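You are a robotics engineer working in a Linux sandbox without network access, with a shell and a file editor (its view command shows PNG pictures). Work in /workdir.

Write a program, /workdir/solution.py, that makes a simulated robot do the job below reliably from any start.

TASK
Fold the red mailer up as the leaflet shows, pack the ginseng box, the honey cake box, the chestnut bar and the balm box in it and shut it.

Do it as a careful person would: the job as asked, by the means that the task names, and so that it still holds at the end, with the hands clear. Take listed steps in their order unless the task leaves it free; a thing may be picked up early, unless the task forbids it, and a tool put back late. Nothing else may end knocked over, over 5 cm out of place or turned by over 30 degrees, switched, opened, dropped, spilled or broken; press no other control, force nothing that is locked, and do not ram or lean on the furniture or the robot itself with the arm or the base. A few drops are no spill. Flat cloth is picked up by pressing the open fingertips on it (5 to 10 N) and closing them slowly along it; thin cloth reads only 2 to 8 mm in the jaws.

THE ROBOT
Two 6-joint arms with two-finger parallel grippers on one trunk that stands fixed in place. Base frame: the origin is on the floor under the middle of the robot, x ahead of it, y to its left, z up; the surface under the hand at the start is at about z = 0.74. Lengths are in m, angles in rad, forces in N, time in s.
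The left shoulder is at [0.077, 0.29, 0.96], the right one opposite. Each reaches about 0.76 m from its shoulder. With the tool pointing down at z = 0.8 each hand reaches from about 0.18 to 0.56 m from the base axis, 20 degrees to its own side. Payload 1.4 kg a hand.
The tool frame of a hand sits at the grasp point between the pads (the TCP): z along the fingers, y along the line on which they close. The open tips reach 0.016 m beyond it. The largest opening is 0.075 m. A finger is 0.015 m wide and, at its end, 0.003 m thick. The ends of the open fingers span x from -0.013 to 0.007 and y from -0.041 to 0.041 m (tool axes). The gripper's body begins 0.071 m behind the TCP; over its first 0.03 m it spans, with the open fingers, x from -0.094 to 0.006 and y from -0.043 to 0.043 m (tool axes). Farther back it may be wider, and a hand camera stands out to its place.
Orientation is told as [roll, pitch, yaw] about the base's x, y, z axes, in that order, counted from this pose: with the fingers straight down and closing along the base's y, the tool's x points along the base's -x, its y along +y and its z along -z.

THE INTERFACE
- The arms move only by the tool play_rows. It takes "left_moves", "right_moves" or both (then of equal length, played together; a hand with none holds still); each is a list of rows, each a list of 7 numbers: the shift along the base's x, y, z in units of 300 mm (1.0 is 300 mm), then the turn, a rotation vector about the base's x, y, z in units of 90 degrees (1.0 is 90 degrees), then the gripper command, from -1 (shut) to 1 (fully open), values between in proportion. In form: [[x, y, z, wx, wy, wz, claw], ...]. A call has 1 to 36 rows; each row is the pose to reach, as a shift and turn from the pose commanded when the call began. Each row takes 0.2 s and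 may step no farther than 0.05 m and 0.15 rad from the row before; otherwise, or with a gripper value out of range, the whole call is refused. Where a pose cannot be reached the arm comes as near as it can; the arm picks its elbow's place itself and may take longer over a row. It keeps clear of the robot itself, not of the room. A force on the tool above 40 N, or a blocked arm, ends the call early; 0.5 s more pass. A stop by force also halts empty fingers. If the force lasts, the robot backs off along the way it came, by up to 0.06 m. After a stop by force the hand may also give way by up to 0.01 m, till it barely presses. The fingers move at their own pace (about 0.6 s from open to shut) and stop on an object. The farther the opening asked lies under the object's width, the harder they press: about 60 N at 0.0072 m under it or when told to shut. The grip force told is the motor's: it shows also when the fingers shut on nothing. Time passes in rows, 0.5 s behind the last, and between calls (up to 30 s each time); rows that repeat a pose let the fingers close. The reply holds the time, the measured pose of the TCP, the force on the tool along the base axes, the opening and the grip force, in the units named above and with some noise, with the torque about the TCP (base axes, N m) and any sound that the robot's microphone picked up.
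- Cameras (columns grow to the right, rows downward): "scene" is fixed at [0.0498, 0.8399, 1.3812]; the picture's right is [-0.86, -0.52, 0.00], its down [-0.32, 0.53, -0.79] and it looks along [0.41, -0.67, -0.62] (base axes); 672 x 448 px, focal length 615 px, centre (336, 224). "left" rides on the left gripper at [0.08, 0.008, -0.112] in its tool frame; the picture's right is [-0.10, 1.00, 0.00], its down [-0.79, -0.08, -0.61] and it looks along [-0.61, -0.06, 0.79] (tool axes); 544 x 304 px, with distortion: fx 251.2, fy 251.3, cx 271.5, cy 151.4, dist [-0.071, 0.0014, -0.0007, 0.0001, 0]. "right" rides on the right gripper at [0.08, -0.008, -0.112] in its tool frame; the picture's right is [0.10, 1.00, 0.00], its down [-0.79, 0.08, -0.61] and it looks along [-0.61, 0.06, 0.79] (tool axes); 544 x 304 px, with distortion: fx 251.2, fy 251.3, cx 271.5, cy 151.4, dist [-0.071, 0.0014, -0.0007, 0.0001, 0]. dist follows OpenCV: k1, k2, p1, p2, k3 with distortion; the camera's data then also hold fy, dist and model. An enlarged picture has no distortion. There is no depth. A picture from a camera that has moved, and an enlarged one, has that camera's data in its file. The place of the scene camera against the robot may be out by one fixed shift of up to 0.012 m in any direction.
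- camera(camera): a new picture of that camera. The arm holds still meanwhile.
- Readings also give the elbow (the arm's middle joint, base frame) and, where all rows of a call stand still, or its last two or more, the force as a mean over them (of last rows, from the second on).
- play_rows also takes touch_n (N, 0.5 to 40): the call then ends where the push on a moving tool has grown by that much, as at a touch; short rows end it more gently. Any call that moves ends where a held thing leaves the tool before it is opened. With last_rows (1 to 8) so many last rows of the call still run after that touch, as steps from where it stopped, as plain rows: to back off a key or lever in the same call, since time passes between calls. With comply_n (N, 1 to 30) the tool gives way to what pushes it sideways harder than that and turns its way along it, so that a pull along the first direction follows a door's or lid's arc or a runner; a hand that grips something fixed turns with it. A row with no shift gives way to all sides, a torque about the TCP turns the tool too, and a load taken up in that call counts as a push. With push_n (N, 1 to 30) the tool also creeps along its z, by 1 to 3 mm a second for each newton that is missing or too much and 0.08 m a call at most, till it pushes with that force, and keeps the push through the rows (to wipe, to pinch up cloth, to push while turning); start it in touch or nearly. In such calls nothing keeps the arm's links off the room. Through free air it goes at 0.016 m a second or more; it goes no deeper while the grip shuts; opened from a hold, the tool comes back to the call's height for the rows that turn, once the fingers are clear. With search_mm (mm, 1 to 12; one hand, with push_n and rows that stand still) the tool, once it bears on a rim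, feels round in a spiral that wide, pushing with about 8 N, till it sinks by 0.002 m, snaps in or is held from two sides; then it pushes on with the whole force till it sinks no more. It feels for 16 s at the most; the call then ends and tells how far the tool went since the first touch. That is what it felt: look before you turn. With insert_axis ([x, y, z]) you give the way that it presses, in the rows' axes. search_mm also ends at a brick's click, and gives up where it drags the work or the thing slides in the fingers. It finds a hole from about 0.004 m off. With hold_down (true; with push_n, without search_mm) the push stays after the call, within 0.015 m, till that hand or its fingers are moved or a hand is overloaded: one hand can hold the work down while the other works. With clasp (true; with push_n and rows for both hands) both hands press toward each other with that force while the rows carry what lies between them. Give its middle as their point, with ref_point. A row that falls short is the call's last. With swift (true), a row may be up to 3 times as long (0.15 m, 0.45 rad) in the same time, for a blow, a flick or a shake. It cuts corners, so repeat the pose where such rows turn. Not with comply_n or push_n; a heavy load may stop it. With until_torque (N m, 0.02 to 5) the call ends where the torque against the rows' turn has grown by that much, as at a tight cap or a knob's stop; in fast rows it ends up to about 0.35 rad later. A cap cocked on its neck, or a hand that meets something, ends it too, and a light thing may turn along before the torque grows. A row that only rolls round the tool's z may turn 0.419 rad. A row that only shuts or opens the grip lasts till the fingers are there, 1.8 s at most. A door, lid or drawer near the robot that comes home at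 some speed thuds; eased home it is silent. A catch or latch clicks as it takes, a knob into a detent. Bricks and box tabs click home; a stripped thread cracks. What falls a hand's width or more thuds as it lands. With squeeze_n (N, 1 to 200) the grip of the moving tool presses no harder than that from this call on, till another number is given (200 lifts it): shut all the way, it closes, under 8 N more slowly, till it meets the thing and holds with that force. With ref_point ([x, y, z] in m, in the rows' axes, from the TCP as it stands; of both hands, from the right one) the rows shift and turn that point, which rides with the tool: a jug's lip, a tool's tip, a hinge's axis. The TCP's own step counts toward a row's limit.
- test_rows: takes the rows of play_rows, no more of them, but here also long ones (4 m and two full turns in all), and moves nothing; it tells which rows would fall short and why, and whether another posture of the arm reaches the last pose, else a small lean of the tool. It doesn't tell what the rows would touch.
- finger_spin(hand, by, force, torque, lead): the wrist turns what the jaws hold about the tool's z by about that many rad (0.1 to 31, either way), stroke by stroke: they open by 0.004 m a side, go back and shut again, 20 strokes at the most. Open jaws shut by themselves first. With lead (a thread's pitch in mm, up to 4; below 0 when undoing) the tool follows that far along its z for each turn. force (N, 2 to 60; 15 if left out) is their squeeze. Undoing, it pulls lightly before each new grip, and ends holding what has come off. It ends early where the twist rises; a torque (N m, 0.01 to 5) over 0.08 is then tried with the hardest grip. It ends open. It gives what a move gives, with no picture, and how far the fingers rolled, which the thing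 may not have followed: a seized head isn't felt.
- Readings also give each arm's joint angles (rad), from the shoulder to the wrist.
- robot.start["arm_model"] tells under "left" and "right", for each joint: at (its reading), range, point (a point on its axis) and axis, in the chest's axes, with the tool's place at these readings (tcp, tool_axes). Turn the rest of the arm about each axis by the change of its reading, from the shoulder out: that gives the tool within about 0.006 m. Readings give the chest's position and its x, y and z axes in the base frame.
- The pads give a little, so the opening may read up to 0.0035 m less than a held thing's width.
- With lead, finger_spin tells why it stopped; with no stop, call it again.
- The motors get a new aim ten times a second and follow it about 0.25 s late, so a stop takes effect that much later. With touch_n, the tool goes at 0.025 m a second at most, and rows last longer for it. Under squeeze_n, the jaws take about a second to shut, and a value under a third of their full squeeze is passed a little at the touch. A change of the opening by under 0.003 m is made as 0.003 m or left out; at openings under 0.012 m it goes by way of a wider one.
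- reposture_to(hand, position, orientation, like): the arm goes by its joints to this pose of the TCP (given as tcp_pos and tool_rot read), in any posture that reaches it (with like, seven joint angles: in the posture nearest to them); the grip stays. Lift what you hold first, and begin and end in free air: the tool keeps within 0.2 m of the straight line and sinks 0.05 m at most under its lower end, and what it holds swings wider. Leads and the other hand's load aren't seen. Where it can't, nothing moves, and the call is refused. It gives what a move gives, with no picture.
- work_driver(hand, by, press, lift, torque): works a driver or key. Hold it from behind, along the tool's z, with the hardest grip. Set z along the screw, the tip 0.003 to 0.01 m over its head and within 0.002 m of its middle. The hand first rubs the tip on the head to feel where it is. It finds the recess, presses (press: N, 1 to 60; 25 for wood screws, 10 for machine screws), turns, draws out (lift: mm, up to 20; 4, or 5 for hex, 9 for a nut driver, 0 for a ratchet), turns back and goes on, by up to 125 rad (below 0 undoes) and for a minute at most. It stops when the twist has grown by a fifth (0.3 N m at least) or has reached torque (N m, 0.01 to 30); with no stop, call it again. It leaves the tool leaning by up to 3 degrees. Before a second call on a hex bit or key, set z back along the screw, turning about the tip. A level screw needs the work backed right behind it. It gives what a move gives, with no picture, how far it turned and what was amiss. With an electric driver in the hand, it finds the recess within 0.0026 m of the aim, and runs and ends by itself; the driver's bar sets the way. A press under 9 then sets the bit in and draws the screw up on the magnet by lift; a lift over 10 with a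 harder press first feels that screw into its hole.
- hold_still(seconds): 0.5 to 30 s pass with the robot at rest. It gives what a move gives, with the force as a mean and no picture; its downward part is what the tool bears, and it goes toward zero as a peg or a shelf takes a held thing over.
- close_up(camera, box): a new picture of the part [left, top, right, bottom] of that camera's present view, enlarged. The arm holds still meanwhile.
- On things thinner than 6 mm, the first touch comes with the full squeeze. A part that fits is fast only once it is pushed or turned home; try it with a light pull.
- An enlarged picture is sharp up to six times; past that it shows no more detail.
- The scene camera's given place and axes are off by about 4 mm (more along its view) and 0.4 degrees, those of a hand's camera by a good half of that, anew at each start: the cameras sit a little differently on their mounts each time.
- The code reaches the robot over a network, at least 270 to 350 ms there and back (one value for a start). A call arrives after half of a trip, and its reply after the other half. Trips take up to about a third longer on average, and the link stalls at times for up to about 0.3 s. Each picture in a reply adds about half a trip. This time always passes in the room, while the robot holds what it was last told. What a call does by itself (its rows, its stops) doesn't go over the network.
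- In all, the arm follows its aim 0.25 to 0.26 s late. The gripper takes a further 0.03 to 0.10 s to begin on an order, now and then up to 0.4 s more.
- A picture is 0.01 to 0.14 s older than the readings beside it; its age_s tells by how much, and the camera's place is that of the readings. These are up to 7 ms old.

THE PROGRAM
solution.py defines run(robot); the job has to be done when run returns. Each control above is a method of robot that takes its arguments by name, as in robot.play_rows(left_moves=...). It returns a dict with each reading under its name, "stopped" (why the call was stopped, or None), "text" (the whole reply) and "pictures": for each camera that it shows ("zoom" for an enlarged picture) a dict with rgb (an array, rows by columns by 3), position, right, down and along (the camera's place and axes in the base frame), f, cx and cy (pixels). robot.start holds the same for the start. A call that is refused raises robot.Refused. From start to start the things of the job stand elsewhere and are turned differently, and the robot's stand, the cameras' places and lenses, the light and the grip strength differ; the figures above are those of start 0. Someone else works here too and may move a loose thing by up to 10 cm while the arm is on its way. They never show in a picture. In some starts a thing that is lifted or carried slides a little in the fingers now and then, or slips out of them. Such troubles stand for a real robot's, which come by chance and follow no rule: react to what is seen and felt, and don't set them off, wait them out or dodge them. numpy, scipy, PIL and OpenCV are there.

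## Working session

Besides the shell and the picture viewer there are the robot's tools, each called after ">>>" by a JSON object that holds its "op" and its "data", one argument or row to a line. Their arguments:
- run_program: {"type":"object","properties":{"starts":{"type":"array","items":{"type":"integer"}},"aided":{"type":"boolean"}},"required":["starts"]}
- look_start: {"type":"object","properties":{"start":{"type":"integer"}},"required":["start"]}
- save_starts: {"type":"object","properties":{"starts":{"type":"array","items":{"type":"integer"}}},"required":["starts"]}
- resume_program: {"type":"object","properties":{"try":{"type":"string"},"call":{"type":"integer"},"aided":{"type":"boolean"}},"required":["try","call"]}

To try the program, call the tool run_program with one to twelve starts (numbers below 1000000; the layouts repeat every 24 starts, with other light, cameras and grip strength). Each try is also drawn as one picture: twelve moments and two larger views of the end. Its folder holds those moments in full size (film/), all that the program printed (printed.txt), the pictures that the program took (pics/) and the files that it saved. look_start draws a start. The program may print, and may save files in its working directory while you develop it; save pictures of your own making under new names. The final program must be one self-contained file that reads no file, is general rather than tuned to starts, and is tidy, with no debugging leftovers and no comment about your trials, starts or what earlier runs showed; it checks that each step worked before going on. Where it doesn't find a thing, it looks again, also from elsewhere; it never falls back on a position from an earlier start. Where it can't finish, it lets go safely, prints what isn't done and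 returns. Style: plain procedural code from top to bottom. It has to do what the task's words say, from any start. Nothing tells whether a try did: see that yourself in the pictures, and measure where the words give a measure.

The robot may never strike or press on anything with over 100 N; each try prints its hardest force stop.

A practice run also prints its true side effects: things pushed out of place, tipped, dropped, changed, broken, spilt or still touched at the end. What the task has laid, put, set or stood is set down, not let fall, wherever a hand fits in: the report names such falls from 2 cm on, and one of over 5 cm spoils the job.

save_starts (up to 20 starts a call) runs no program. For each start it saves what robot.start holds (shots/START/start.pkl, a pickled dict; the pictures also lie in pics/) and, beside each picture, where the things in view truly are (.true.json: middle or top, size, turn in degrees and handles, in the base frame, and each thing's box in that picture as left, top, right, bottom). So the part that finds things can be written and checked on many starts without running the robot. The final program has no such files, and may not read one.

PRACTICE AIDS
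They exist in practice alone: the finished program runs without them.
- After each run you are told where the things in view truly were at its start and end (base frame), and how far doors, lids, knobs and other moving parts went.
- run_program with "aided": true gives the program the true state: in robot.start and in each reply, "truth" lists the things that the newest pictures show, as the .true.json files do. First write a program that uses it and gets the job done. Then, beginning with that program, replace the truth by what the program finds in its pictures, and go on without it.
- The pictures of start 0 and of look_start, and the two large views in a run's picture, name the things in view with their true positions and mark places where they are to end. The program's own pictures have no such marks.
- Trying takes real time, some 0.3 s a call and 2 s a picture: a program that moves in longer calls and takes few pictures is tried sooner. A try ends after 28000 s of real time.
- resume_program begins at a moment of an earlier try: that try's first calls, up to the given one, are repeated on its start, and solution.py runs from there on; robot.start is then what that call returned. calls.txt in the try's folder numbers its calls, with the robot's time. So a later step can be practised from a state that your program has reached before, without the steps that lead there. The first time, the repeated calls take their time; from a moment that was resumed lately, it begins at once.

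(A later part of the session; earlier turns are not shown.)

```bash
cd /workdir && cat b.sh && wc -l src/*.py && cat src/10_lib.py src/15_model.py
```

```text
#!/bin/bash
# build solution.py from src + harness + experiment, then dry-run it (always!): ./b.sh dev/rN.py layouts...
cd /workdir; f=$1; shift; cat src/*.py dev/harness.py dev/which.py "$f" > solution.py; python3 -m py_compile solution.py && python3 dev/mock.py "$@" 2>&1 | tail -${N:-40}
  336 src/10_lib.py
   44 src/15_model.py
  293 src/20_see.py
  116 src/25_items.py
  268 src/28_ready.py
  291 src/30_fold.py
   67 src/40_pack.py
  132 src/50_shut.py
   42 src/90_run.py
 1589 total
import re

import numpy as np
import cv2
from scipy.linalg import block_diag
from scipy.spatial.transform import Rotation

HANDS = ('left', 'right')
OTHER = {'left': 'right', 'right': 'left'}
SIDE = {'left': -1, 'right': 1}       # sign of u on each hand's side of the mailer
DOWN = np.diag([-1., 1., -1.])        # tool axes at roll = pitch = yaw = 0
UP = np.array([0., 0., 1.])
TABLE = 0.74
TIP = 0.016                           # fingertips beyond the TCP
PALM = -0.071                         # the gripper's body, behind it


class S:
    """What is known about the robot and the mailer at present."""
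    robot = reply = None
    read, sent = {}, {}                       # (position, axes) by the motors: as measured and as commanded
    pos, rot, force, gap = {}, {}, {}, {}     # measured, with the arms' errors taken out
    aim = {}                                  # commanded (position, axes, opening), likewise
    errors = {'left': np.zeros(18), 'right': np.zeros(18), 'scene': np.zeros(6)}
    doubt = None                              # root of the errors' covariance
    pressing = {}                             # for a hand that keeps up a push: its pose at rest and its aim
    origin = axes = None                      # the mailer's frame
    folds = {}                                # the angles of its panels, in degrees
    table = easel = None                      # the table's near, far, right and left edges; the easel's near right corner
    items = {}                                # the places (x, y, yaw) of the things that lie on the table
    places = {}                               # where the mailer is to be for each part of the job
    clicks = 0                                # how many were heard


class Failed(Exception):
    """A step that could not be brought to an end."""


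def sin(degrees):
    return np.sin(np.radians(degrees))


def cos(degrees):
    return np.cos(np.radians(degrees))


def tan(degrees):
    return np.tan(np.radians(degrees))


def turn(vector):
    return cv2.Rodrigues(np.asarray(vector, float))[0]


def yawed(degrees):
    return turn([0, 0, np.radians(degrees)])


def rotvec(matrix):
    return Rotation.from_matrix(matrix).as_rotvec()


def unit(vector):
    return np.asarray(vector, float) / np.linalg.norm(vector)


# ---------------------------------------------------------------- the arms

def joint_lines(hand, position, axes):
    """A point on each joint's axis and its direction, from the shoulder out, for a pose of the tool."""
    foot, wrist = np.array([0.06, -0.3 * SIDE[hand], 0.96]), position - axes @ (0.0439, 0, 0.1663)
    ahead = unit((wrist - foot) * (1, 1, 0))
    across = np.array([-ahead[1], ahead[0], 0])
    link = unit(axes[:, 2] - across * (across @ axes[:, 2]))
    shoulder, pitch = foot + 0.02 * ahead, wrist - 0.074 * link
    span = np.linalg.norm(pitch - shoulder)
    rise = np.arccos(min(1, (0.264 ** 2 + span ** 2 - 0.2522 ** 2) / (2 * 0.264 * span)))
    elbow = shoulder + turn(-rise * across) @ (pitch - shoulder) * 0.264 / span
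    return [(foot, UP), (shoulder, across), (elbow, across), (pitch, across), (wrist, np.cross(link, across)), (wrist, axes[:, 2])]


MIDDLE = {hand: np.array([0.35, -0.15 * SIDE[hand], 0.85]) for hand in HANDS}
MIDDLE_LINES = {hand: joint_lines(hand, MIDDLE[hand], DOWN) for hand in HANDS}


def true_pose(hand, position, axes, errors=None, lines=None):
    """Where the tool is when the motors read a pose. The errors are the joints' offsets, a turn and a shift of the arm."""
    errors, middle = S.errors[hand] if errors is None else errors, MIDDLE[hand]
    lines = lines or joint_lines(hand, position, axes)
    for i in reversed(range(6)):
        (pivot, axis), (middle_pivot, middle_axis) = lines[i], MIDDLE_LINES[hand][i]
        spin = turn(axis * errors[i])
        position, axes = pivot + spin @ (position - pivot), spin @ axes
        middle = middle_pivot + turn(middle_axis * errors[i]) @ (middle - middle_pivot)
    spin = turn(errors[6:9])
    return MIDDLE[hand] + errors[9:12] + spin @ (position - middle), spin @ axes


def motor_pose(hand, position, axes):
    """What the motors have to read for the tool to be in a pose."""
    guess = position, axes
    for _ in range(3):
        reached = true_pose(hand, *guess)
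        guess = guess[0] + position - reached[0], guess[1] @ reached[1].T @ axes
    return guess[0], turn(rotvec(guess[1]))


def room(points):
    """How far points are from the wall and from the easel, which leans back."""
    x, y, z = np.moveaxis(points, -1, 0)
    ahead, aside = (S.easel[0] + 0.6 * (z - TABLE) - x) * 0.85, S.easel[1] - y
    return np.minimum(S.table[1] - x, np.hypot(ahead.clip(0), aside.clip(0)) + np.maximum(ahead, aside).clip(None, 0))


def slack(hand, position, axes, _=None):
    """By how many degrees or mm a pose keeps off the arm's limits, the trunk, the furniture and the folded mailer."""
    _, (shoulder, across), (elbow, _), (pitch, _), (wrist, hinge), _ = joint_lines(hand, position, axes)
    forearm, link = pitch - elbow, wrist - pitch
    bend = np.degrees(np.arctan2(np.cross(forearm, link) @ across, forearm @ link)) - 14
    roll = np.degrees(np.arccos(np.clip(-axes[:, 0] @ hinge, -1, 1)))
    spheres = np.array([(0, -38, 12, 4), (0, 38, 12, 4), (-85, -35, -65, 12), (-85, 35, -65, 12), (0, -35, -80, 12),
                        (0, 35, -80, 12), (85, 0, -118, 20), (-44, 0, -166, 66)])
    points, radii = np.vstack([position + spheres[:, :3] @ axes.T / 1000, pitch]), np.append(spheres[:, 3], 66)
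    gaps = [room(points) * 1000, np.linalg.norm((points - (0.161, 9, 0.876)).clip(0), axis=1) * 1000]
    for middle, half in (((0, 0, 0), (112, 70, 66)), ((0, 70, 160), (155, 12, 95))) if 'back' in S.folds else ():
        gaps.append(np.linalg.norm((np.abs(local(points) - middle) - half).clip(0), axis=1))
    return min(88 - abs(bend), 118 - roll, 511 - np.linalg.norm(pitch - shoulder) * 1000, (gaps - radii).min())


# ---------------------------------------------------------------- moving

def note(reply):
    S.reply = reply
    S.clicks += sum(line.count('click') for line in reply.get('text', '').splitlines() if 'heard' in line)
    for hand in HANDS:
        if hand + '_tcp_pos' in reply:
            S.read[hand] = np.array(reply[hand + '_tcp_pos']), Rotation.from_euler('xyz', reply[hand + '_tool_rot']).as_matrix() @ DOWN
            S.pos[hand], S.rot[hand] = true_pose(hand, *S.read[hand])
            S.force[hand] = np.array(reply[hand + '_ft_force'])
            S.gap[hand] = reply[hand + '_opening'] * 1000
    return reply


def aim_here(hand):
    S.sent[hand], S.aim[hand] = S.read[hand], (S.pos[hand], S.rot[hand], S.aim[hand][2])


def make_rows(paths, step, swing):
    """Cuts the hands' waypoints into equally many short steps."""
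    rows = {hand: [S.aim[hand]] for hand in paths}
    for i in range(max(map(len, paths.values()))):
        legs, count = {}, 1
        for hand, path in paths.items():
            start = rows[hand][-1]
            goal = [a if b is None else b for a, b in zip(start, path[min(i, len(path) - 1)])]
            shift, spin = goal[0] - start[0], rotvec(goal[1] @ start[1].T)
            legs[hand] = start, shift, spin, goal[2] - start[2]
            count = max(count, int(np.ceil(max(np.linalg.norm(shift) * 1000 / step, np.linalg.norm(spin) / swing))))
        for hand, (start, shift, spin, widen) in legs.items():
            for s in np.arange(1, count + 1) / count:
                rows[hand].append((start[0] + shift * s, turn(spin * s) @ start[1], start[2] + widen * s))
    return {hand: poses[1:] for hand, poses in rows.items()}


def move(step=45, swing=0.13, rest=0, carrying=False, retries=4, **options):
    """Plays the waypoints given as left=[...] and right=[...]; False if the hands did not get to their end.

    It goes on after a stop that only tells of card leaving the jaws, or of a jolt to the hand that stands still.
    """
    rows = make_rows({hand: options.pop(hand) for hand in HANDS if hand in options}, step, swing)
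    rows = {hand: poses + poses[-1:] * rest for hand, poses in rows.items()}
    orders = {hand: [(*motor_pose(hand, p, axes), gap) for p, axes, gap in poses] for hand, poses in rows.items()}
    done, total = 0, len(next(iter(rows.values())))
    while done < total:
        count = min(36, total - done)
        for hand, poses in orders.items():
            turns = [np.linalg.norm(rotvec(axes @ S.sent[hand][1].T)) for _, axes, _ in poses[done:done + count]]
            count = next((i for i, angle in enumerate(turns) if angle > 2.9), count)
        moves = {hand + '_moves': [[*((p - S.sent[hand][0]) / 0.3).tolist(),
                                    *(rotvec(axes @ S.sent[hand][1].T) / (np.pi / 2)).tolist(),
                                    float(np.clip(gap / 37.5 - 1, -1, 1))]
                                   for p, axes, gap in poses[done:done + count]] for hand, poses in orders.items()}
        reply = note(S.robot.play_rows(**moves, **options))
        stop = reply['stopped'] or ''
        row = re.search(r'in row (\d+)', stop)
        done += min(count, int(row[1])) if row else count
        for hand, poses in rows.items():
            S.aim[hand], S.sent[hand] = poses[done - 1], orders[hand][done - 1][:2]
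            S.pressing.pop(hand, None)
        if stop or 'out of reach' in reply['text']:
            for hand in HANDS if stop else rows:
                aim_here(hand)
            pressing, S.pressing = S.pressing, {}
            if stop and pressing:
                move(**{hand: [aim] for hand, (_, aim) in pressing.items()}, step=10)
            S.pressing = pressing
            if not stop or not retries or 'changed by as much' in stop:
                return False
            if carrying if 'left the tool' in stop else any(hand + ' hand' in stop for hand in rows):
                return False
            return move(step, swing, 0, carrying, retries - 1, **{hand: poses[done - 1:] for hand, poses in rows.items()}, **options)
    return True


def go(hand, *path, **options):
    return move(**{hand: list(path)}, **options)


def travel(**paths):
    """Moves hands through free air, where they have to arrive."""
    for _ in range(3):
        if not move(**paths, rest=1):
            raise Failed('the way of a hand was blocked')
        astray = [hand for hand in paths if np.linalg.norm(lag(hand)) > 5.5]
        if not astray:
            return
        paths = {hand: [S.aim[hand]] for hand in astray}
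        for hand in astray:
            aim_here(hand)


def wait(seconds):
    note(S.robot.hold_still(seconds=seconds))


def jaws(hand, gap, **options):
    return go(hand, (None, None, gap), **options)


# ---------------------------------------------------------------- the mailer's frame
# Millimetres from the middle of the base: u to the right, v toward the lid, z up from the table.

def set_frame(x, y, yaw):
    S.origin, S.axes = np.array([x, y, TABLE]), yawed(yaw)


def frame():
    return np.array([*S.origin[:2], np.degrees(np.arctan2(S.axes[1, 0], S.axes[0, 0]))])


def world(points):
    return S.origin + np.asarray(points, float) @ S.axes.T / 1000


def local(position):
    return (position - S.origin) @ S.axes * 1000


def tool(along, edge):
    """Tool axes with the fingers along one direction and their straight edge toward another."""
    z = unit(along)
    x = unit(np.asarray(edge, float) - z * (z @ edge))
    return S.axes @ np.stack([x, np.cross(z, x), z], 1)


def leaning(hand, out=0, back=0, roll=0):
    """Tool axes that lean toward the hand's own side and toward the robot, by degrees.

    At roll 0 the fingers' straight edge faces the robot and the jaws shut along u; at 90 it faces the hand's own side.
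    """
    return tool((-SIDE[hand] * tan(out), tan(back), -1), (SIDE[hand] * sin(roll), -cos(roll), 0))


def at(point, axes, gap=None, finger=0):
    """The waypoint that has the middle between the fingertips (or, with finger = +-1, one of them) at a point."""
    aside = finger * gap / 2000 if finger else 0
    return world(point) - TIP * axes[:, 2] - aside * axes[:, 1], axes, gap


def over(place, z, lean=0, tilt=0, gap=None):
    """The waypoint with the fingertips at a height over a place (x, y, yaw), the straight edge and the lean toward its yaw."""
    axes = yawed(place[2] - 180) @ turn((np.radians(tilt), 0, 0)) @ turn((0, -np.radians(lean), 0)) @ DOWN
    return np.array([*place[:2], TABLE + z / 1000]) - TIP * axes[:, 2], axes, gap


def strained(hand, waypoint, force, where=TIP):
    """The aim that makes the soft wrist exert a force (N, mailer's axes) while it stands at a waypoint."""
    position, axes, gap = waypoint
    force, end = S.axes @ force, position + where * axes[:, 2]
    lines = joint_lines(hand, position, axes)
    for (pivot, axis), stiffness in ((lines[4], 15), (lines[3], 14)):
        spin = turn(axis * (axis @ np.cross(end - pivot, force)) / stiffness)
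        position, axes = pivot + spin @ (position - pivot), spin @ axes
    return position + force / 2200, axes, gap


def by(shift, hand, gap=None):
    """The waypoint that lies a shift away from the hand's present aim."""
    return S.aim[hand][0] + S.axes @ np.asarray(shift, float) / 1000, None, gap


def tip(hand, finger=0):
    return local(S.pos[hand] + S.rot[hand] @ (0, finger * S.gap[hand] / 2000, TIP))


def lag(hand):
    """How far the fingertips stay behind their aim."""
    return local(S.aim[hand][0] + TIP * S.aim[hand][1][:, 2]) - tip(hand)


def follow(hand, waypoints, most=45, **options):
    """Takes the fingertips through waypoints against a load, aiming beyond each by what the soft wrist gives way."""
    beyond = lag(hand) * (1, 1, 0)
    for position, axes, gap in waypoints:
        if not go(hand, (position + S.axes @ beyond / 1000, axes, gap), **options):
            return False
        beyond = lag(hand) * (1, 1, 0)
        beyond *= min(1, most / (np.linalg.norm(beyond) + 1e-9))
    return True


def touch_down(hand, newtons=3, depth=-16, finger=0):
    """Lowers the hand till it touches; gives the height of the fingertips there."""
    go(hand, by((0, 0, depth - tip(hand, finger)[2]), hand), step=5, touch_n=newtons)
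    return tip(hand, finger)[2]


def push(hand, force, rounds=2, where=TIP):
    """Presses on what the hand touches (N, mailer's axes), and keeps pressing till the hand is moved."""
    at_rest, asked = (S.pos[hand], S.rot[hand], None), np.array(force, float)
    for _ in range(rounds):
        go(hand, strained(hand, at_rest, asked, where), step=10, rest=1)
        missing = force + S.axes.T @ S.force[hand]
        if np.linalg.norm(missing) < 4:
            break
        asked += 0.8 * missing
    S.pressing[hand] = at_rest, S.aim[hand]


def lift_off(*hands, height=45):
    """Ends a press without dragging what was pressed, and rises."""
    paths = {}
    for hand in hands:
        position, axes = S.pos[hand], S.rot[hand]
        paths[hand] = [(position + (0, 0, up / 1000), axes, None) for up in (2, 5, height)]
    move(**paths)


# ---------------------------------------------------------------- the mailer's shape

def both_halves(outline):
    return outline + [(-u, v) for u, v in outline[::-1]]


# name: (parent, a point of its crease, the way in which it leaves the crease, outline), all on the flat blank
PANELS = {
    'base': (None, None, None, both_halves([(108.3, -66.5), (108.3, 66.5)])),
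    'front': ('base', (0, -66.5), (0, -1), both_halves([(0.1, -119), (6.5, -121), (10, -124.5), (12, -129.8), (105.5, -129.8), (105.5, -66.5)])),
    'back': ('base', (0, 66.5), (0, 1), both_halves([(105.5, 66.5), (105.5, 129.5)])),
    'lid': ('back', (0, 129.5), (0, 1), both_halves([(99.3, 129.5), (99.3, 259)])),
    'flap': ('lid', (0, 259), (0, 1), both_halves([(93.5, 259), (93.5, 297), (91.5, 304), (88, 309.5), (81, 314), (74, 315.8)])),
}
for side, s in SIDE.items():
    ear = [(105, 70.3), (165, 70.3), (168.7, 74), (168.7, 112), (144.5, 124.8), (105, 127.5)]
    for name, parent, crease, outline in (
            ('front ear', 'front', 105, [(u, -v) for u, v in ear]),
            ('back ear', 'back', 105, ear),
            ('wing', 'lid', 97.5, [(97.5, 132), (109, 134), (116, 137.7), (123, 143.4), (135.5, 157.7), (149.3, 181),
                                   (152.4, 188.4), (152.4, 233.3), (97.5, 254)]),
            ('outer', 'base', 108.3, [(108.3, -68.3), (171.3, -68.3), (171.3, 68.3), (108.3, 68.3)]),
            ('top', side + ' outer', 171.3, [(171.3, -66), (178.1, -64), (178.1, 64), (171.3, 66)]),
            ('inner', side + ' top', 178.1, [(178.1, -64), (241, -61), (241, 61), (178.1, 64)])):
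        PANELS[f'{side} {name}'] = parent, (s * crease, 0), (s, 0), [(s * u, v) for u, v in outline]


def panel_poses(folds):
    """The turn and shift that take each panel from the flat blank to its place, for fold angles in degrees."""
    poses = {'base': (np.eye(3), np.zeros(3))}
    for name, (parent, crease, way, _) in PANELS.items():
        if parent:
            axes, shift = poses[parent]
            spin, pivot = turn(np.cross((*way, 0), (0, 0, np.radians(folds.get(name, 0))))), np.array([*crease, 1.5])
            poses[name] = axes @ spin, shift + axes @ (pivot - spin @ pivot)
    return poses


def outlines(folds):
    """The corners of every panel in the mailer's frame."""
    return {name: np.array([(u, v, 1.5) for u, v in PANELS[name][3]]) @ axes.T + shift
            for name, (axes, shift) in panel_poses(folds).items()}
```

```bash
cd /workdir && cat src/20_see.py src/25_items.py
```

```text
# ---------------------------------------------------------------- seeing the mailer

def project(view, points):
    """Pixels of points that are given in a camera's own axes."""
    x, y = np.moveaxis(np.clip(points[..., :2] / np.maximum(points[..., 2:], 1e-3), -1.6, 1.6), -1, 0)
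    k1, k2, p1, p2, k3 = view.get('dist', np.zeros(5))
    r2 = x * x + y * y
    radial = 1 + r2 * (k1 + r2 * (k2 + r2 * k3))
    x, y = x * radial + 2 * p1 * x * y + p2 * (r2 + 2 * x * x), y * radial + p1 * (r2 + 2 * y * y) + 2 * p2 * x * y
    return np.stack([view['cx'] + view['f'] * x, view['cy'] + view.get('fy', view['f']) * y], -1)


def sample(image, pixels):
    """The image at pixels of any shape; 0 outside it."""
    x, y = (pixels[..., i].reshape(-1, 1).astype(np.float32) for i in (0, 1))
    parts = [cv2.remap(image, x[i:i + 30000], y[i:i + 30000], cv2.INTER_LINEAR) for i in range(0, len(x), 30000)]
    return np.concatenate(parts).reshape(pixels.shape[:-1] + image.shape[2:])


def ramp(values, zero, one):
    return np.clip((values - zero) / (one - zero), 0, 1)


def redness(rgb):
    """1 where a picture shows the red card, -1 where it surely does not, 0 where the dark robot may hide it."""
    r, g, b = np.moveaxis(cv2.GaussianBlur(rgb.astype(np.float32), (0, 0), 0.7), -1, 0)
    red = ramp(g / (r + 1), 0.66, 0.44) * ramp((g - b) / (np.maximum(r - b, 0) + 2), 0.42, 0.22)
    return (red * ramp(r, 20, 45) - (1 - red) * ramp(g, 50, 75)).astype(np.float32)


def rims(spacing=6):
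    """Points along the edge of every panel, on the flat blank."""
    points = {}
    for name, (*_, outline) in PANELS.items():
        corners = np.array([(u, v, 1.5) for u, v in outline])
        points[name] = np.vstack([np.linspace(a, b, int(np.linalg.norm(b - a) / spacing) + 1, endpoint=False)
                                  for a, b in zip(corners, np.roll(corners, -1, 0))])
    return points


RIMS = rims()


def silhouette(view, eye, folds):
    """Points of the mailer's outline as a camera sees it, by panel: their flat places, pixels and outward normals."""
    position, axes = eye
    drawn, seen = np.zeros(view['red'].shape, np.uint8), {}
    for name, (spin, shift) in panel_poses(folds).items():
        flat = RIMS[name] + (0, 0, 1.5 * np.sign((position - shift) @ spin[:, 2] - 1.5))
        points = (flat @ spin.T + shift - position) @ axes
        pixels = project(view, points)
        if (points[:, 2] > 20).any():
            cv2.fillPoly(drawn, [np.round(pixels * 16).astype(np.int32)], 1, shift=4)
            seen[name] = flat, pixels, (np.abs(points[:, :2]) < 1.3 * points[:, 2:]).all(1)
    found, size = {}, np.array(drawn.shape[::-1])
    for name, (flat, pixels, ahead) in seen.items():
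        along = np.roll(pixels, -1, 0) - pixels
        middle = pixels + along / 2
        normal = along[:, ::-1] * (1, -1) / (np.linalg.norm(along, axis=1, keepdims=True) + 1e-9)
        normal *= np.sign((normal * middle).sum(1) @ np.linalg.norm(along, axis=1))
        free = sample(drawn, middle[:, None] + normal[:, None] * [[2.5], [4.5], [7]]).max(1) == 0
        keep = free & ahead & np.roll(ahead, -1) & ((middle > 3) & (middle < size - 4)).all(1)
        if keep.any():
            found[name] = (flat + np.roll(flat, -1, 0))[keep] / 2, middle[keep], normal[keep]
    return found


def find_edges(view, outline, reach):
    """For each point of an outline, the nearest step from red to not red along its normal."""
    edges, steps = {}, np.arange(-reach - 4, reach + 5)
    for name, (flat, pixels, normal) in outline.items():
        profile = sample(view['red'], pixels[:, None] + normal[:, None] * steps[:, None])
        windows = np.lib.stride_tricks.sliding_window_view(profile, 9, 1)
        inner, outer = windows[..., :4].mean(2), -windows[..., 5:].mean(2)
        best = (np.minimum(inner, outer) + 0.3 * (inner + outer) - 0.3 * np.abs(steps[4:-4]) / reach).argmax(1)
        rows = np.arange(len(best))
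        inner, outer = inner[rows, best, None], outer[rows, best, None]
        clear = np.minimum(inner, outer)[:, 0] > 0.4
        offset = steps[4:-4][best] + ramp(windows[rows, best], -outer.clip(0.4), inner.clip(0.4)).sum(1) - 4.5
        if clear.any():
            edges[name] = flat[clear], (pixels + normal * offset[:, None])[clear], normal[clear]
    return edges


def misfit(view, eye, poses, edges):
    """By how many pixels the mailer's outline misses the edges found for it."""
    if not edges:
        return np.zeros(0)
    points = np.vstack([flat @ poses[name][0].T + poses[name][1] for name, (flat, _, _) in edges.items()])
    pixels, normals = (np.vstack([edge[i] for edge in edges.values()]) for i in (1, 2))
    return ((project(view, (points - eye[0]) @ eye[1]) - pixels) * normals).sum(1)


def fit(views, model, spread, reaches):
    """Finds the small corrections with which model(corrections) -> (cameras, folds) matches the pictures.

    spread is the root of their covariance beforehand. Gives them, their covariance, and how many points of the
    outline each picture shows in place.
    """
    x = np.zeros(len(spread))
    for reach in reaches:
        eyes, folds = model(spread @ x)
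        edges = [find_edges(view, silhouette(view, eye, folds), reach) for view, eye in zip(views, eyes)]

        def errors(x):
            eyes, folds = model(spread @ x)
            poses = panel_poses(folds)
            return [misfit(view, eye, poses, found) for view, eye, found in zip(views, eyes, edges)]

        error = np.concatenate(errors(x))
        slopes = np.stack([(np.concatenate(errors(x + step)) - error) / 0.01 for step in np.eye(len(x)) * 0.01], 1)
        change = np.zeros(len(x))
        for scale in (reach, reach / 2, reach / 4, reach / 4):
            weight = 1 / (1 + ((error + slopes @ change) / scale) ** 2) ** 2 / (2 + reach / 3) ** 2
            normal = slopes.T @ (slopes * weight[:, None]) + np.eye(len(x))
            change = -np.linalg.solve(normal, slopes.T @ (weight * error) + x)
        x += change
    return spread @ x, spread @ np.linalg.solve(normal, spread.T), [int((np.abs(e) < 2).sum()) for e in errors(x)]


def as_view(camera, picture):
    """A picture together with its camera's pose: on the tool for a hand's camera, in the room for the scene camera."""
    position, axes = picture['position'], np.stack([picture['right'], picture['down'], picture['along']], 1)
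    view = dict(picture, camera=camera, mount=(position, axes))
    if camera in HANDS:
        tcp, tool_axes = S.read[camera]
        view.update(read=(tcp, tool_axes), lines=joint_lines(camera, tcp, tool_axes),
                    mount=((position - tcp) @ tool_axes, tool_axes.T @ axes))
    view['clear'], red = clear_of_arms(view), redness(picture['rgb'])
    view['red'] = np.maximum(red, red * view['clear'])
    view['small'] = cv2.resize(view['red'], None, fx=0.25, fy=0.25, interpolation=cv2.INTER_AREA)
    return view


def clear_of_arms(view):
    """1 where a picture is not covered by an arm, else 0."""
    (position, axes), clear = camera_pose(view), np.ones(view['rgb'].shape[:2], np.float32)
    for hand in HANDS:
        foot, shoulder, elbow, pitch, wrist, _ = (point for point, _ in joint_lines(hand, S.pos[hand], S.rot[hand]))
        limbs = [(foot - 0.08 * UP, shoulder, 0.06), (shoulder, elbow, 0.055), (elbow, pitch, 0.06)]
        if hand == view['camera']:
            finger = np.array([(8, -2, 19), (8, 6, 19), (-8, -2, 19), (-50, -2, -28), (-96, -2, -50), (10, 26, -46), (10, -2, -80)]) + (0, S.gap[hand] / 2, 0)
            for part in finger, finger * (1, -1, 1), np.array([(x, y, z) for x in (10, -96) for y in (-50, 50) for z in (-68, -90)]):
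                corners = project(view, (part / 1000 - view['mount'][0]) @ view['mount'][1])
                cv2.fillConvexPoly(clear, cv2.convexHull(corners.astype(np.int32)), 0)
        else:
            tips, palm, eye = (S.pos[hand] + S.rot[hand] @ point for point in ((0, 0, 0), (-0.045, 0, -0.085), (0.085, 0, -0.118)))
            limbs += [(pitch, wrist, 0.05), (wrist, palm, 0.07), (palm, tips, 0.045), (palm, eye, 0.025)]
        for start, end, radius in limbs:
            points = (np.linspace(start, end, 14) - position) @ axes
            points = points[(np.abs(points[:, :2]) < 1.6 * points[:, 2:]).all(1)]
            for pixel, depth in zip(project(view, points).astype(int), points[:, 2]):
                cv2.circle(clear, pixel.tolist(), int(view['f'] * radius / depth), 0, -1)
    return clear


def picture(camera):
    return as_view(camera, S.robot.camera(camera=camera)['pictures'][camera])


def camera_pose(view, errors=None):
    errors = (errors or S.errors)[view['camera']]
    position, axes = view['mount'][0] + errors[-6:-3], turn(errors[-3:]) @ view['mount'][1]
    if view['camera'] in HANDS:
        tcp, tool_axes = true_pose(view['camera'], *view['read'], errors, view['lines'])
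        position, axes = tcp + tool_axes @ position, tool_axes @ axes
    return position, axes


def eye_of(pose, place=None):
    """A camera's pose in the frame of the mailer, which stands at a place (x, y, yaw)."""
    x, y, yaw = frame() if place is None else place
    axes = yawed(yaw)
    return (pose[0] - (x, y, TABLE)) @ axes * 1000, axes.T @ pose[1]


def calibrate(views, place_doubt=(0.015, 0.015, 3)):
    """Learns the errors of the arms and the cameras, and where the flat blank lies, from pictures of it."""
    arm = [0.012, 0.012, 0.012, 0.06, 0.035, 0.05] + [0.008] * 3 + [0.007] * 3 + [0.0022] * 3 + [0.004] * 3
    doubt = np.diag(arm + arm + [0.008] * 3 + [0.007] * 3) if S.doubt is None else S.doubt

    def corrected(x):
        return {name: S.errors[name] + part for name, part in zip(S.errors, np.split(x, (18, 36, 42)))}

    def model(x):
        errors = corrected(x)
        return [eye_of(camera_pose(view, errors), frame() + x[42:]) for view in views], {}

    x, covariance, found = fit(views, model, block_diag(doubt, np.diag(place_doubt)), (36, 28, 20, 14, 9, 5, 3, 3))
    S.errors, S.doubt = corrected(x), np.linalg.cholesky(covariance[:42, :42])
    set_frame(*(frame() + x[42:]))
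    for hand in S.sent:
        S.aim[hand] = (*true_pose(hand, *S.sent[hand]), S.aim[hand][2])
        S.pos[hand], S.rot[hand] = true_pose(hand, *S.read[hand])
    return found


def red_within(views, place, corners):
    """The areas (cm2) of red and of other colours that the pictures show within the mailer's panels."""
    areas = np.zeros(2)
    for view in views:
        position, axes = eye_of(view['pose'], place)
        drawn = np.zeros(view['small'].shape, np.uint8)
        for points in corners:
            points = (points - position) @ axes
            if (points[:, 2] > 20).all():
                cv2.fillPoly(drawn, [np.round(project(view, points) * 4).astype(np.int32)], 1, shift=4)
        inside = view['small'][drawn > 0] * (0.4 * np.linalg.norm(position) / view['f']) ** 2
        areas += inside.clip(0).sum(), -inside.clip(None, 0).sum()
    return areas


def settle(views, loose, place, folds):
    """Fits the mailer's place and its loose panels to the edges in pictures, from angles at which the panels cover most red."""
    folds = dict(folds)

    def model(x):
        wobbles = x[3 + len(loose):].reshape(-1, 3)
        eyes = [eye_of((view['pose'][0], turn(wobble) @ view['pose'][1]), place + x[:3]) for view, wobble in zip(views, wobbles)]
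        return eyes, {**folds, **{name: folds.get(name, 0) + change for name, change in zip(loose, x[3:])}}

    for again in (True, False):
        x = fit(views, model, np.diag([0.008, 0.008, 3] + [8] * len(loose) + [0.003] * 3 * len(views)), (24, 16, 10, 6, 4, 3))[0]
        place, folds, changed = place + x[:3], model(x)[1], False
        for name in loose if again else ():
            angles = [folds[name], *range(0, 131, 10)]
            gains = [np.subtract(*red_within(views, place, outlines({**folds, name: angle}).values())) for angle in angles]
            if max(gains) > gains[0] + 15:
                folds[name], changed = angles[np.argmax(gains)], True
        if not changed:
            return red_within(views, place, outlines(folds).values()), place, folds


def match(views, loose):
    """Fits the mailer to pictures; where it is not as expected, searches round about for it."""
    views = [dict(view, pose=camera_pose(view)) for view in views]
    (red, other), place, folds = settle(views, loose, frame(), S.folds)
    if other > 0.03 * red or any(abs(folds[name] - S.folds.get(name, 0)) > 15 for name in loose):
        shifts, corners = np.linspace(-0.1, 0.1, 11), outlines(S.folds).values()
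        places = [frame() + (x, y, yaw) for x in shifts for y in shifts for yaw in (-12, 0, 12)]
        elsewhere = settle(views, loose, max(places, key=lambda place: np.subtract(*red_within(views, place, corners))), S.folds)
        if np.subtract(*elsewhere[0]) > 1.03 * (red - other):
            (red, other), place, folds = elsewhere
    set_frame(*place)
    S.folds = folds
    return other / (red + other + 1)


def look(*loose):
    """Finds anew where the partly folded mailer stands, and the angles of the panels named."""
    return match([picture(camera) for camera in ('scene',) + HANDS], loose)


# ---------------------------------------------------------------- the table from above

CELL = 0.004
GROUND = np.stack(np.meshgrid(np.arange(0.08, 1, CELL), np.arange(-0.85, 0.8, CELL), [TABLE], indexing='ij'), -1)[:, :, 0]


def from_above(view, image, height=0):
    """An image that belongs to a view, laid out on the table or on a level above it; 0 where the camera does not see."""
    position, axes = camera_pose(view)
    return sample(image, project(view, (GROUND + height * UP - position) @ axes))


def stencil(polygons, yaw, reach):
    """Polygons (mm), turned by a yaw and drawn in the table's cells about the middle of a square."""
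    drawn = np.zeros((2 * reach + 1, 2 * reach + 1), np.uint8)
    for corners in polygons:
        cells = np.asarray(corners, float)[:, :2] @ yawed(yaw)[:2, :2].T / 1000 / CELL + reach
        cv2.fillPoly(drawn, [np.round(cells[:, ::-1] * 16).astype(np.int32)], 1, shift=4)
    return drawn.astype(np.float32)


def against_surroundings(shape, width):
    """The filter that takes the mean within a shape less the mean in a band around it."""
    band = cv2.dilate(shape, np.ones((3, 3)), iterations=width) - shape
    return shape / shape.sum() - band / band.sum()


def find_blank(views):
    """Searches the whole table for the flat blank; gives the share of it that the best place explains."""
    red = np.stack([from_above(view, view['red']) for view in views])
    red, best = red.sum(0) / np.maximum(np.abs(red).sum(0), 0.5), (0, None)
    for yaw in range(-270, 90, 4):
        match = cv2.filter2D(red, -1, against_surroundings(stencil(outlines({}).values(), yaw, 92), 8) / 2, borderType=cv2.BORDER_CONSTANT)
        if match.max() > best[0]:
            best = match.max(), (*GROUND.reshape(-1, 3)[match.argmax(), :2], yaw)
    if best[1]:
        set_frame(*best[1])
    return best[0]


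# ---------------------------------------------------------------- seeing the table and the things on it

SIZES = {'ginseng box': (105, 42, 18), 'honey cake box': (75, 50, 18), 'chestnut bar': (100, 34, 17), 'balm box': (85, 36, 18)}
BAND = 0.2        # the share of each that is printed in another colour, at one end
# Colours as logarithms of green / red, blue / green and green, less those of the table's wood.
TINTS = [('ginseng box', -0.2, 0.06, -0.85), ('ginseng box', -0.42, 0.12, -1.25), ('honey cake box', 0.02, -0.36, 0),
         ('chestnut bar', 0.33, -0.04, 0.05), ('balm box', 0.33, 0.46, 0.1), ('wood', 0, 0, 0), ('wood', -0.02, -0.04, -0.35),
         ('wood', 0.12, 0.08, 0.35), ('card', -0.65, 0.2, -0.6), ('other', 0.16, 0.26, -0.1), ('other', 0, 0.14, -1.15)]


def tints(view):
    r, g, b = np.moveaxis(np.log(cv2.GaussianBlur(view['rgb'].astype(np.float32), (0, 0), 0.7) + 4), -1, 0)
    tint = np.stack([g - r, b - g, g], -1) - np.float32((-0.32, -0.46, 5))
    wood = (np.abs(tint) < (0.14, 0.2, 0.8)).all(-1) & (view['clear'] > 0)
    return tint - np.median(tint[wood], 0) if wood.sum() > 500 else tint


def table_map(views, height=0.015):
    """For each kind of thing and each cell of the table, the share of the pictures that show its colour there.

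    Near and steep views count most, and glare least.
    """
    shares, count = {name: 0 for name, *_ in TINTS}, 0
    for view in views:
        tint, ray = cv2.GaussianBlur(from_above(view, tints(view), height), (0, 0), 0.7), (camera_pose(view)[0] - GROUND).astype(np.float32)
        plain = view['clear'] * ramp(view['rgb'][..., 1].astype(np.float32), 260, 225)
        seen = from_above(view, plain, height) ** 3 * view['f'] / 250 * ray[..., 2] ** 2 / (ray ** 2).sum(-1) ** 1.5
        distances = np.stack([(((tint - np.float32(colour)) / np.float32((0.09, 0.12, 0.3))) ** 2).sum(-1) for _, *colour in TINTS])
        weights = np.exp((distances.min(0) - distances) / 2)
        for (name, *_), weight in zip(TINTS, weights / weights.sum(0)):
            shares[name] += weight * seen
        count += seen
    return {name: share / (count + 0.05) for name, share in shares.items()}


def best_run(values, length):
    """The slice of a row, of a length in m, that has the greatest sum."""
    cells = round(length / CELL)
    start = np.convolve(values, np.ones(cells), 'valid').argmax()
    return slice(start, start + cells)


def find_table(views):
    """Finds the table's edges and the corner of the easel that stands at its far left."""
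    shares, xs, ys = table_map(views, 0), GROUND[:, 0, 0], GROUND[0, :, 1]
    wood = shares['wood'] + shares['card'] / 2 - shares['other'] - shares['ginseng box'] - shares['balm box']
    deep = best_run(wood[:, np.abs(ys + 0.2) < 0.22].mean(1), 0.568)
    wide = best_run(wood[deep.start + 5:deep.start + 70].mean(0), 1.148)
    S.table, left_half = (xs[deep][0], xs[deep][-1], ys[wide][0], ys[wide][-1]), slice((wide.start + wide.stop) // 2, wide.stop)
    hidden = 0.5 - (shares['wood'] + shares['chestnut bar'] + covered(GROUND))[deep, left_half].clip(0, 1)
    sums = hidden[::-1, ::-1].cumsum(0).cumsum(1)[::-1, ::-1]
    row, column = np.unravel_index(sums.argmax(), sums.shape)
    S.easel = xs[deep][row], ys[left_half][column]


def on_table(points, margin=0):
    """Which points lie on the free part of the table, by a margin."""
    (x, y), (near, far, right, left) = np.moveaxis(points[..., :2], -1, 0), S.table
    return ((x > near + margin) & (x < far - margin) & (y > right + margin) & (y < left - margin)
            & (np.hypot((S.easel[0] - x).clip(0), (S.easel[1] - y).clip(0)) > margin))


def rectangle(length, width):
    return np.array([(1, 1), (-1, 1), (-1, -1), (1, -1)]) * (length / 2, width / 2)


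def covered(points, margin=0, place=None, polygons=None):
    """Which points of the table lie under the mailer (or under polygons in its frame), or within a margin (m) of it."""
    x, y, yaw = frame() if place is None else place
    drawn = cv2.dilate(stencil(polygons or outlines(S.folds).values(), yaw, 100), np.ones((3, 3)), iterations=round(margin / CELL))
    return sample(drawn, (points - (x, y, 0))[..., 1::-1] / CELL + 100) > 0.5


def as_cells(points):
    return (points - GROUND[0, 0])[..., 1::-1] / CELL


def spot_item(name, shares):
    """Where on the table an item's shape and colour fit best, and how well (1 at best)."""
    best, free = (0, None), on_table(GROUND, 0.01) & ~covered(GROUND, 0.008)
    own, either = shares[name] * free, sum(shares[other] for other in SIZES) * free
    for yaw in range(0, 180, 6):
        pattern = against_surroundings(stencil([rectangle(*np.subtract(SIZES[name][:2], 4))], yaw, 20), 3)
        match = cv2.filter2D(own, -1, pattern).clip(0) ** 0.7 * cv2.filter2D(either, -1, pattern).clip(0) ** 0.3
        if match.max() > best[0]:
            best = match.max(), np.array([*GROUND.reshape(-1, 3)[match.argmax(), :2], yaw])
    return best


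def fit_item(name, view, place):
    """Moves an item's edges onto the steps of colour in a picture; gives the step at the weakest edge of its top, and its place."""
    (length, width, height), (eye, axes) = np.divide(SIZES[name], 1000), camera_pose(view)
    tint, corners = np.dstack([tints(view) * np.float32((2, 2, 1)), view['clear']]), rectangle(length, width)

    def edge(start, end, z):
        across = unit((end[1] - start[1], start[0] - end[0], 0))
        return np.linspace((*start, z), (*end, z), 14)[1:-1] + across * [[[-0.0017]], [[0.0017]]]

    def search(place, reach, swing):
        sides, toward = list(zip(corners, np.roll(corners, -1, 0))), ((eye - (*place[:2], 0)) @ yawed(place[2]))[:2]
        edges = np.array([edge(*side, height) for side in sides + [corners[[0, 3]] - (BAND * length, 0)]]
                         + [edge(a, b, 0) for a, b in sides if (toward - a) @ unit(a + b) > 0.2 * (eye[2] - TABLE)])
        shifts = np.stack(np.meshgrid(*[np.linspace(-reach, reach, 19)] * 2, [TABLE]), -1).reshape(-1, 3) + (*place[:2], 0)
        fits = []
        for yaw in place[2] + np.linspace(-swing, swing, 11):
            colours = sample(tint, project(view, (edges @ yawed(yaw).T + shifts[:, None, None, None] - eye) @ axes))
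            steps = np.linalg.norm(((colours[:, :, 1] - colours[:, :, 0]) * (colours[..., 3:].min(2) > 0.99)).mean(2), axis=-1)
            best = np.sqrt(steps).sum(1).argmax()
            fits.append((np.sqrt(steps[best]).sum(), np.sort(steps[best, :5])[1], (*shifts[best, :2], yaw)))
        return max(fits)

    rough = max(search(place + (0, 0, flip), 0.018, 15) for flip in (0, 90, 180, 270))
    _, weakest, place = search(rough[2], 0.003, 3)
    return weakest, np.array(place)
```

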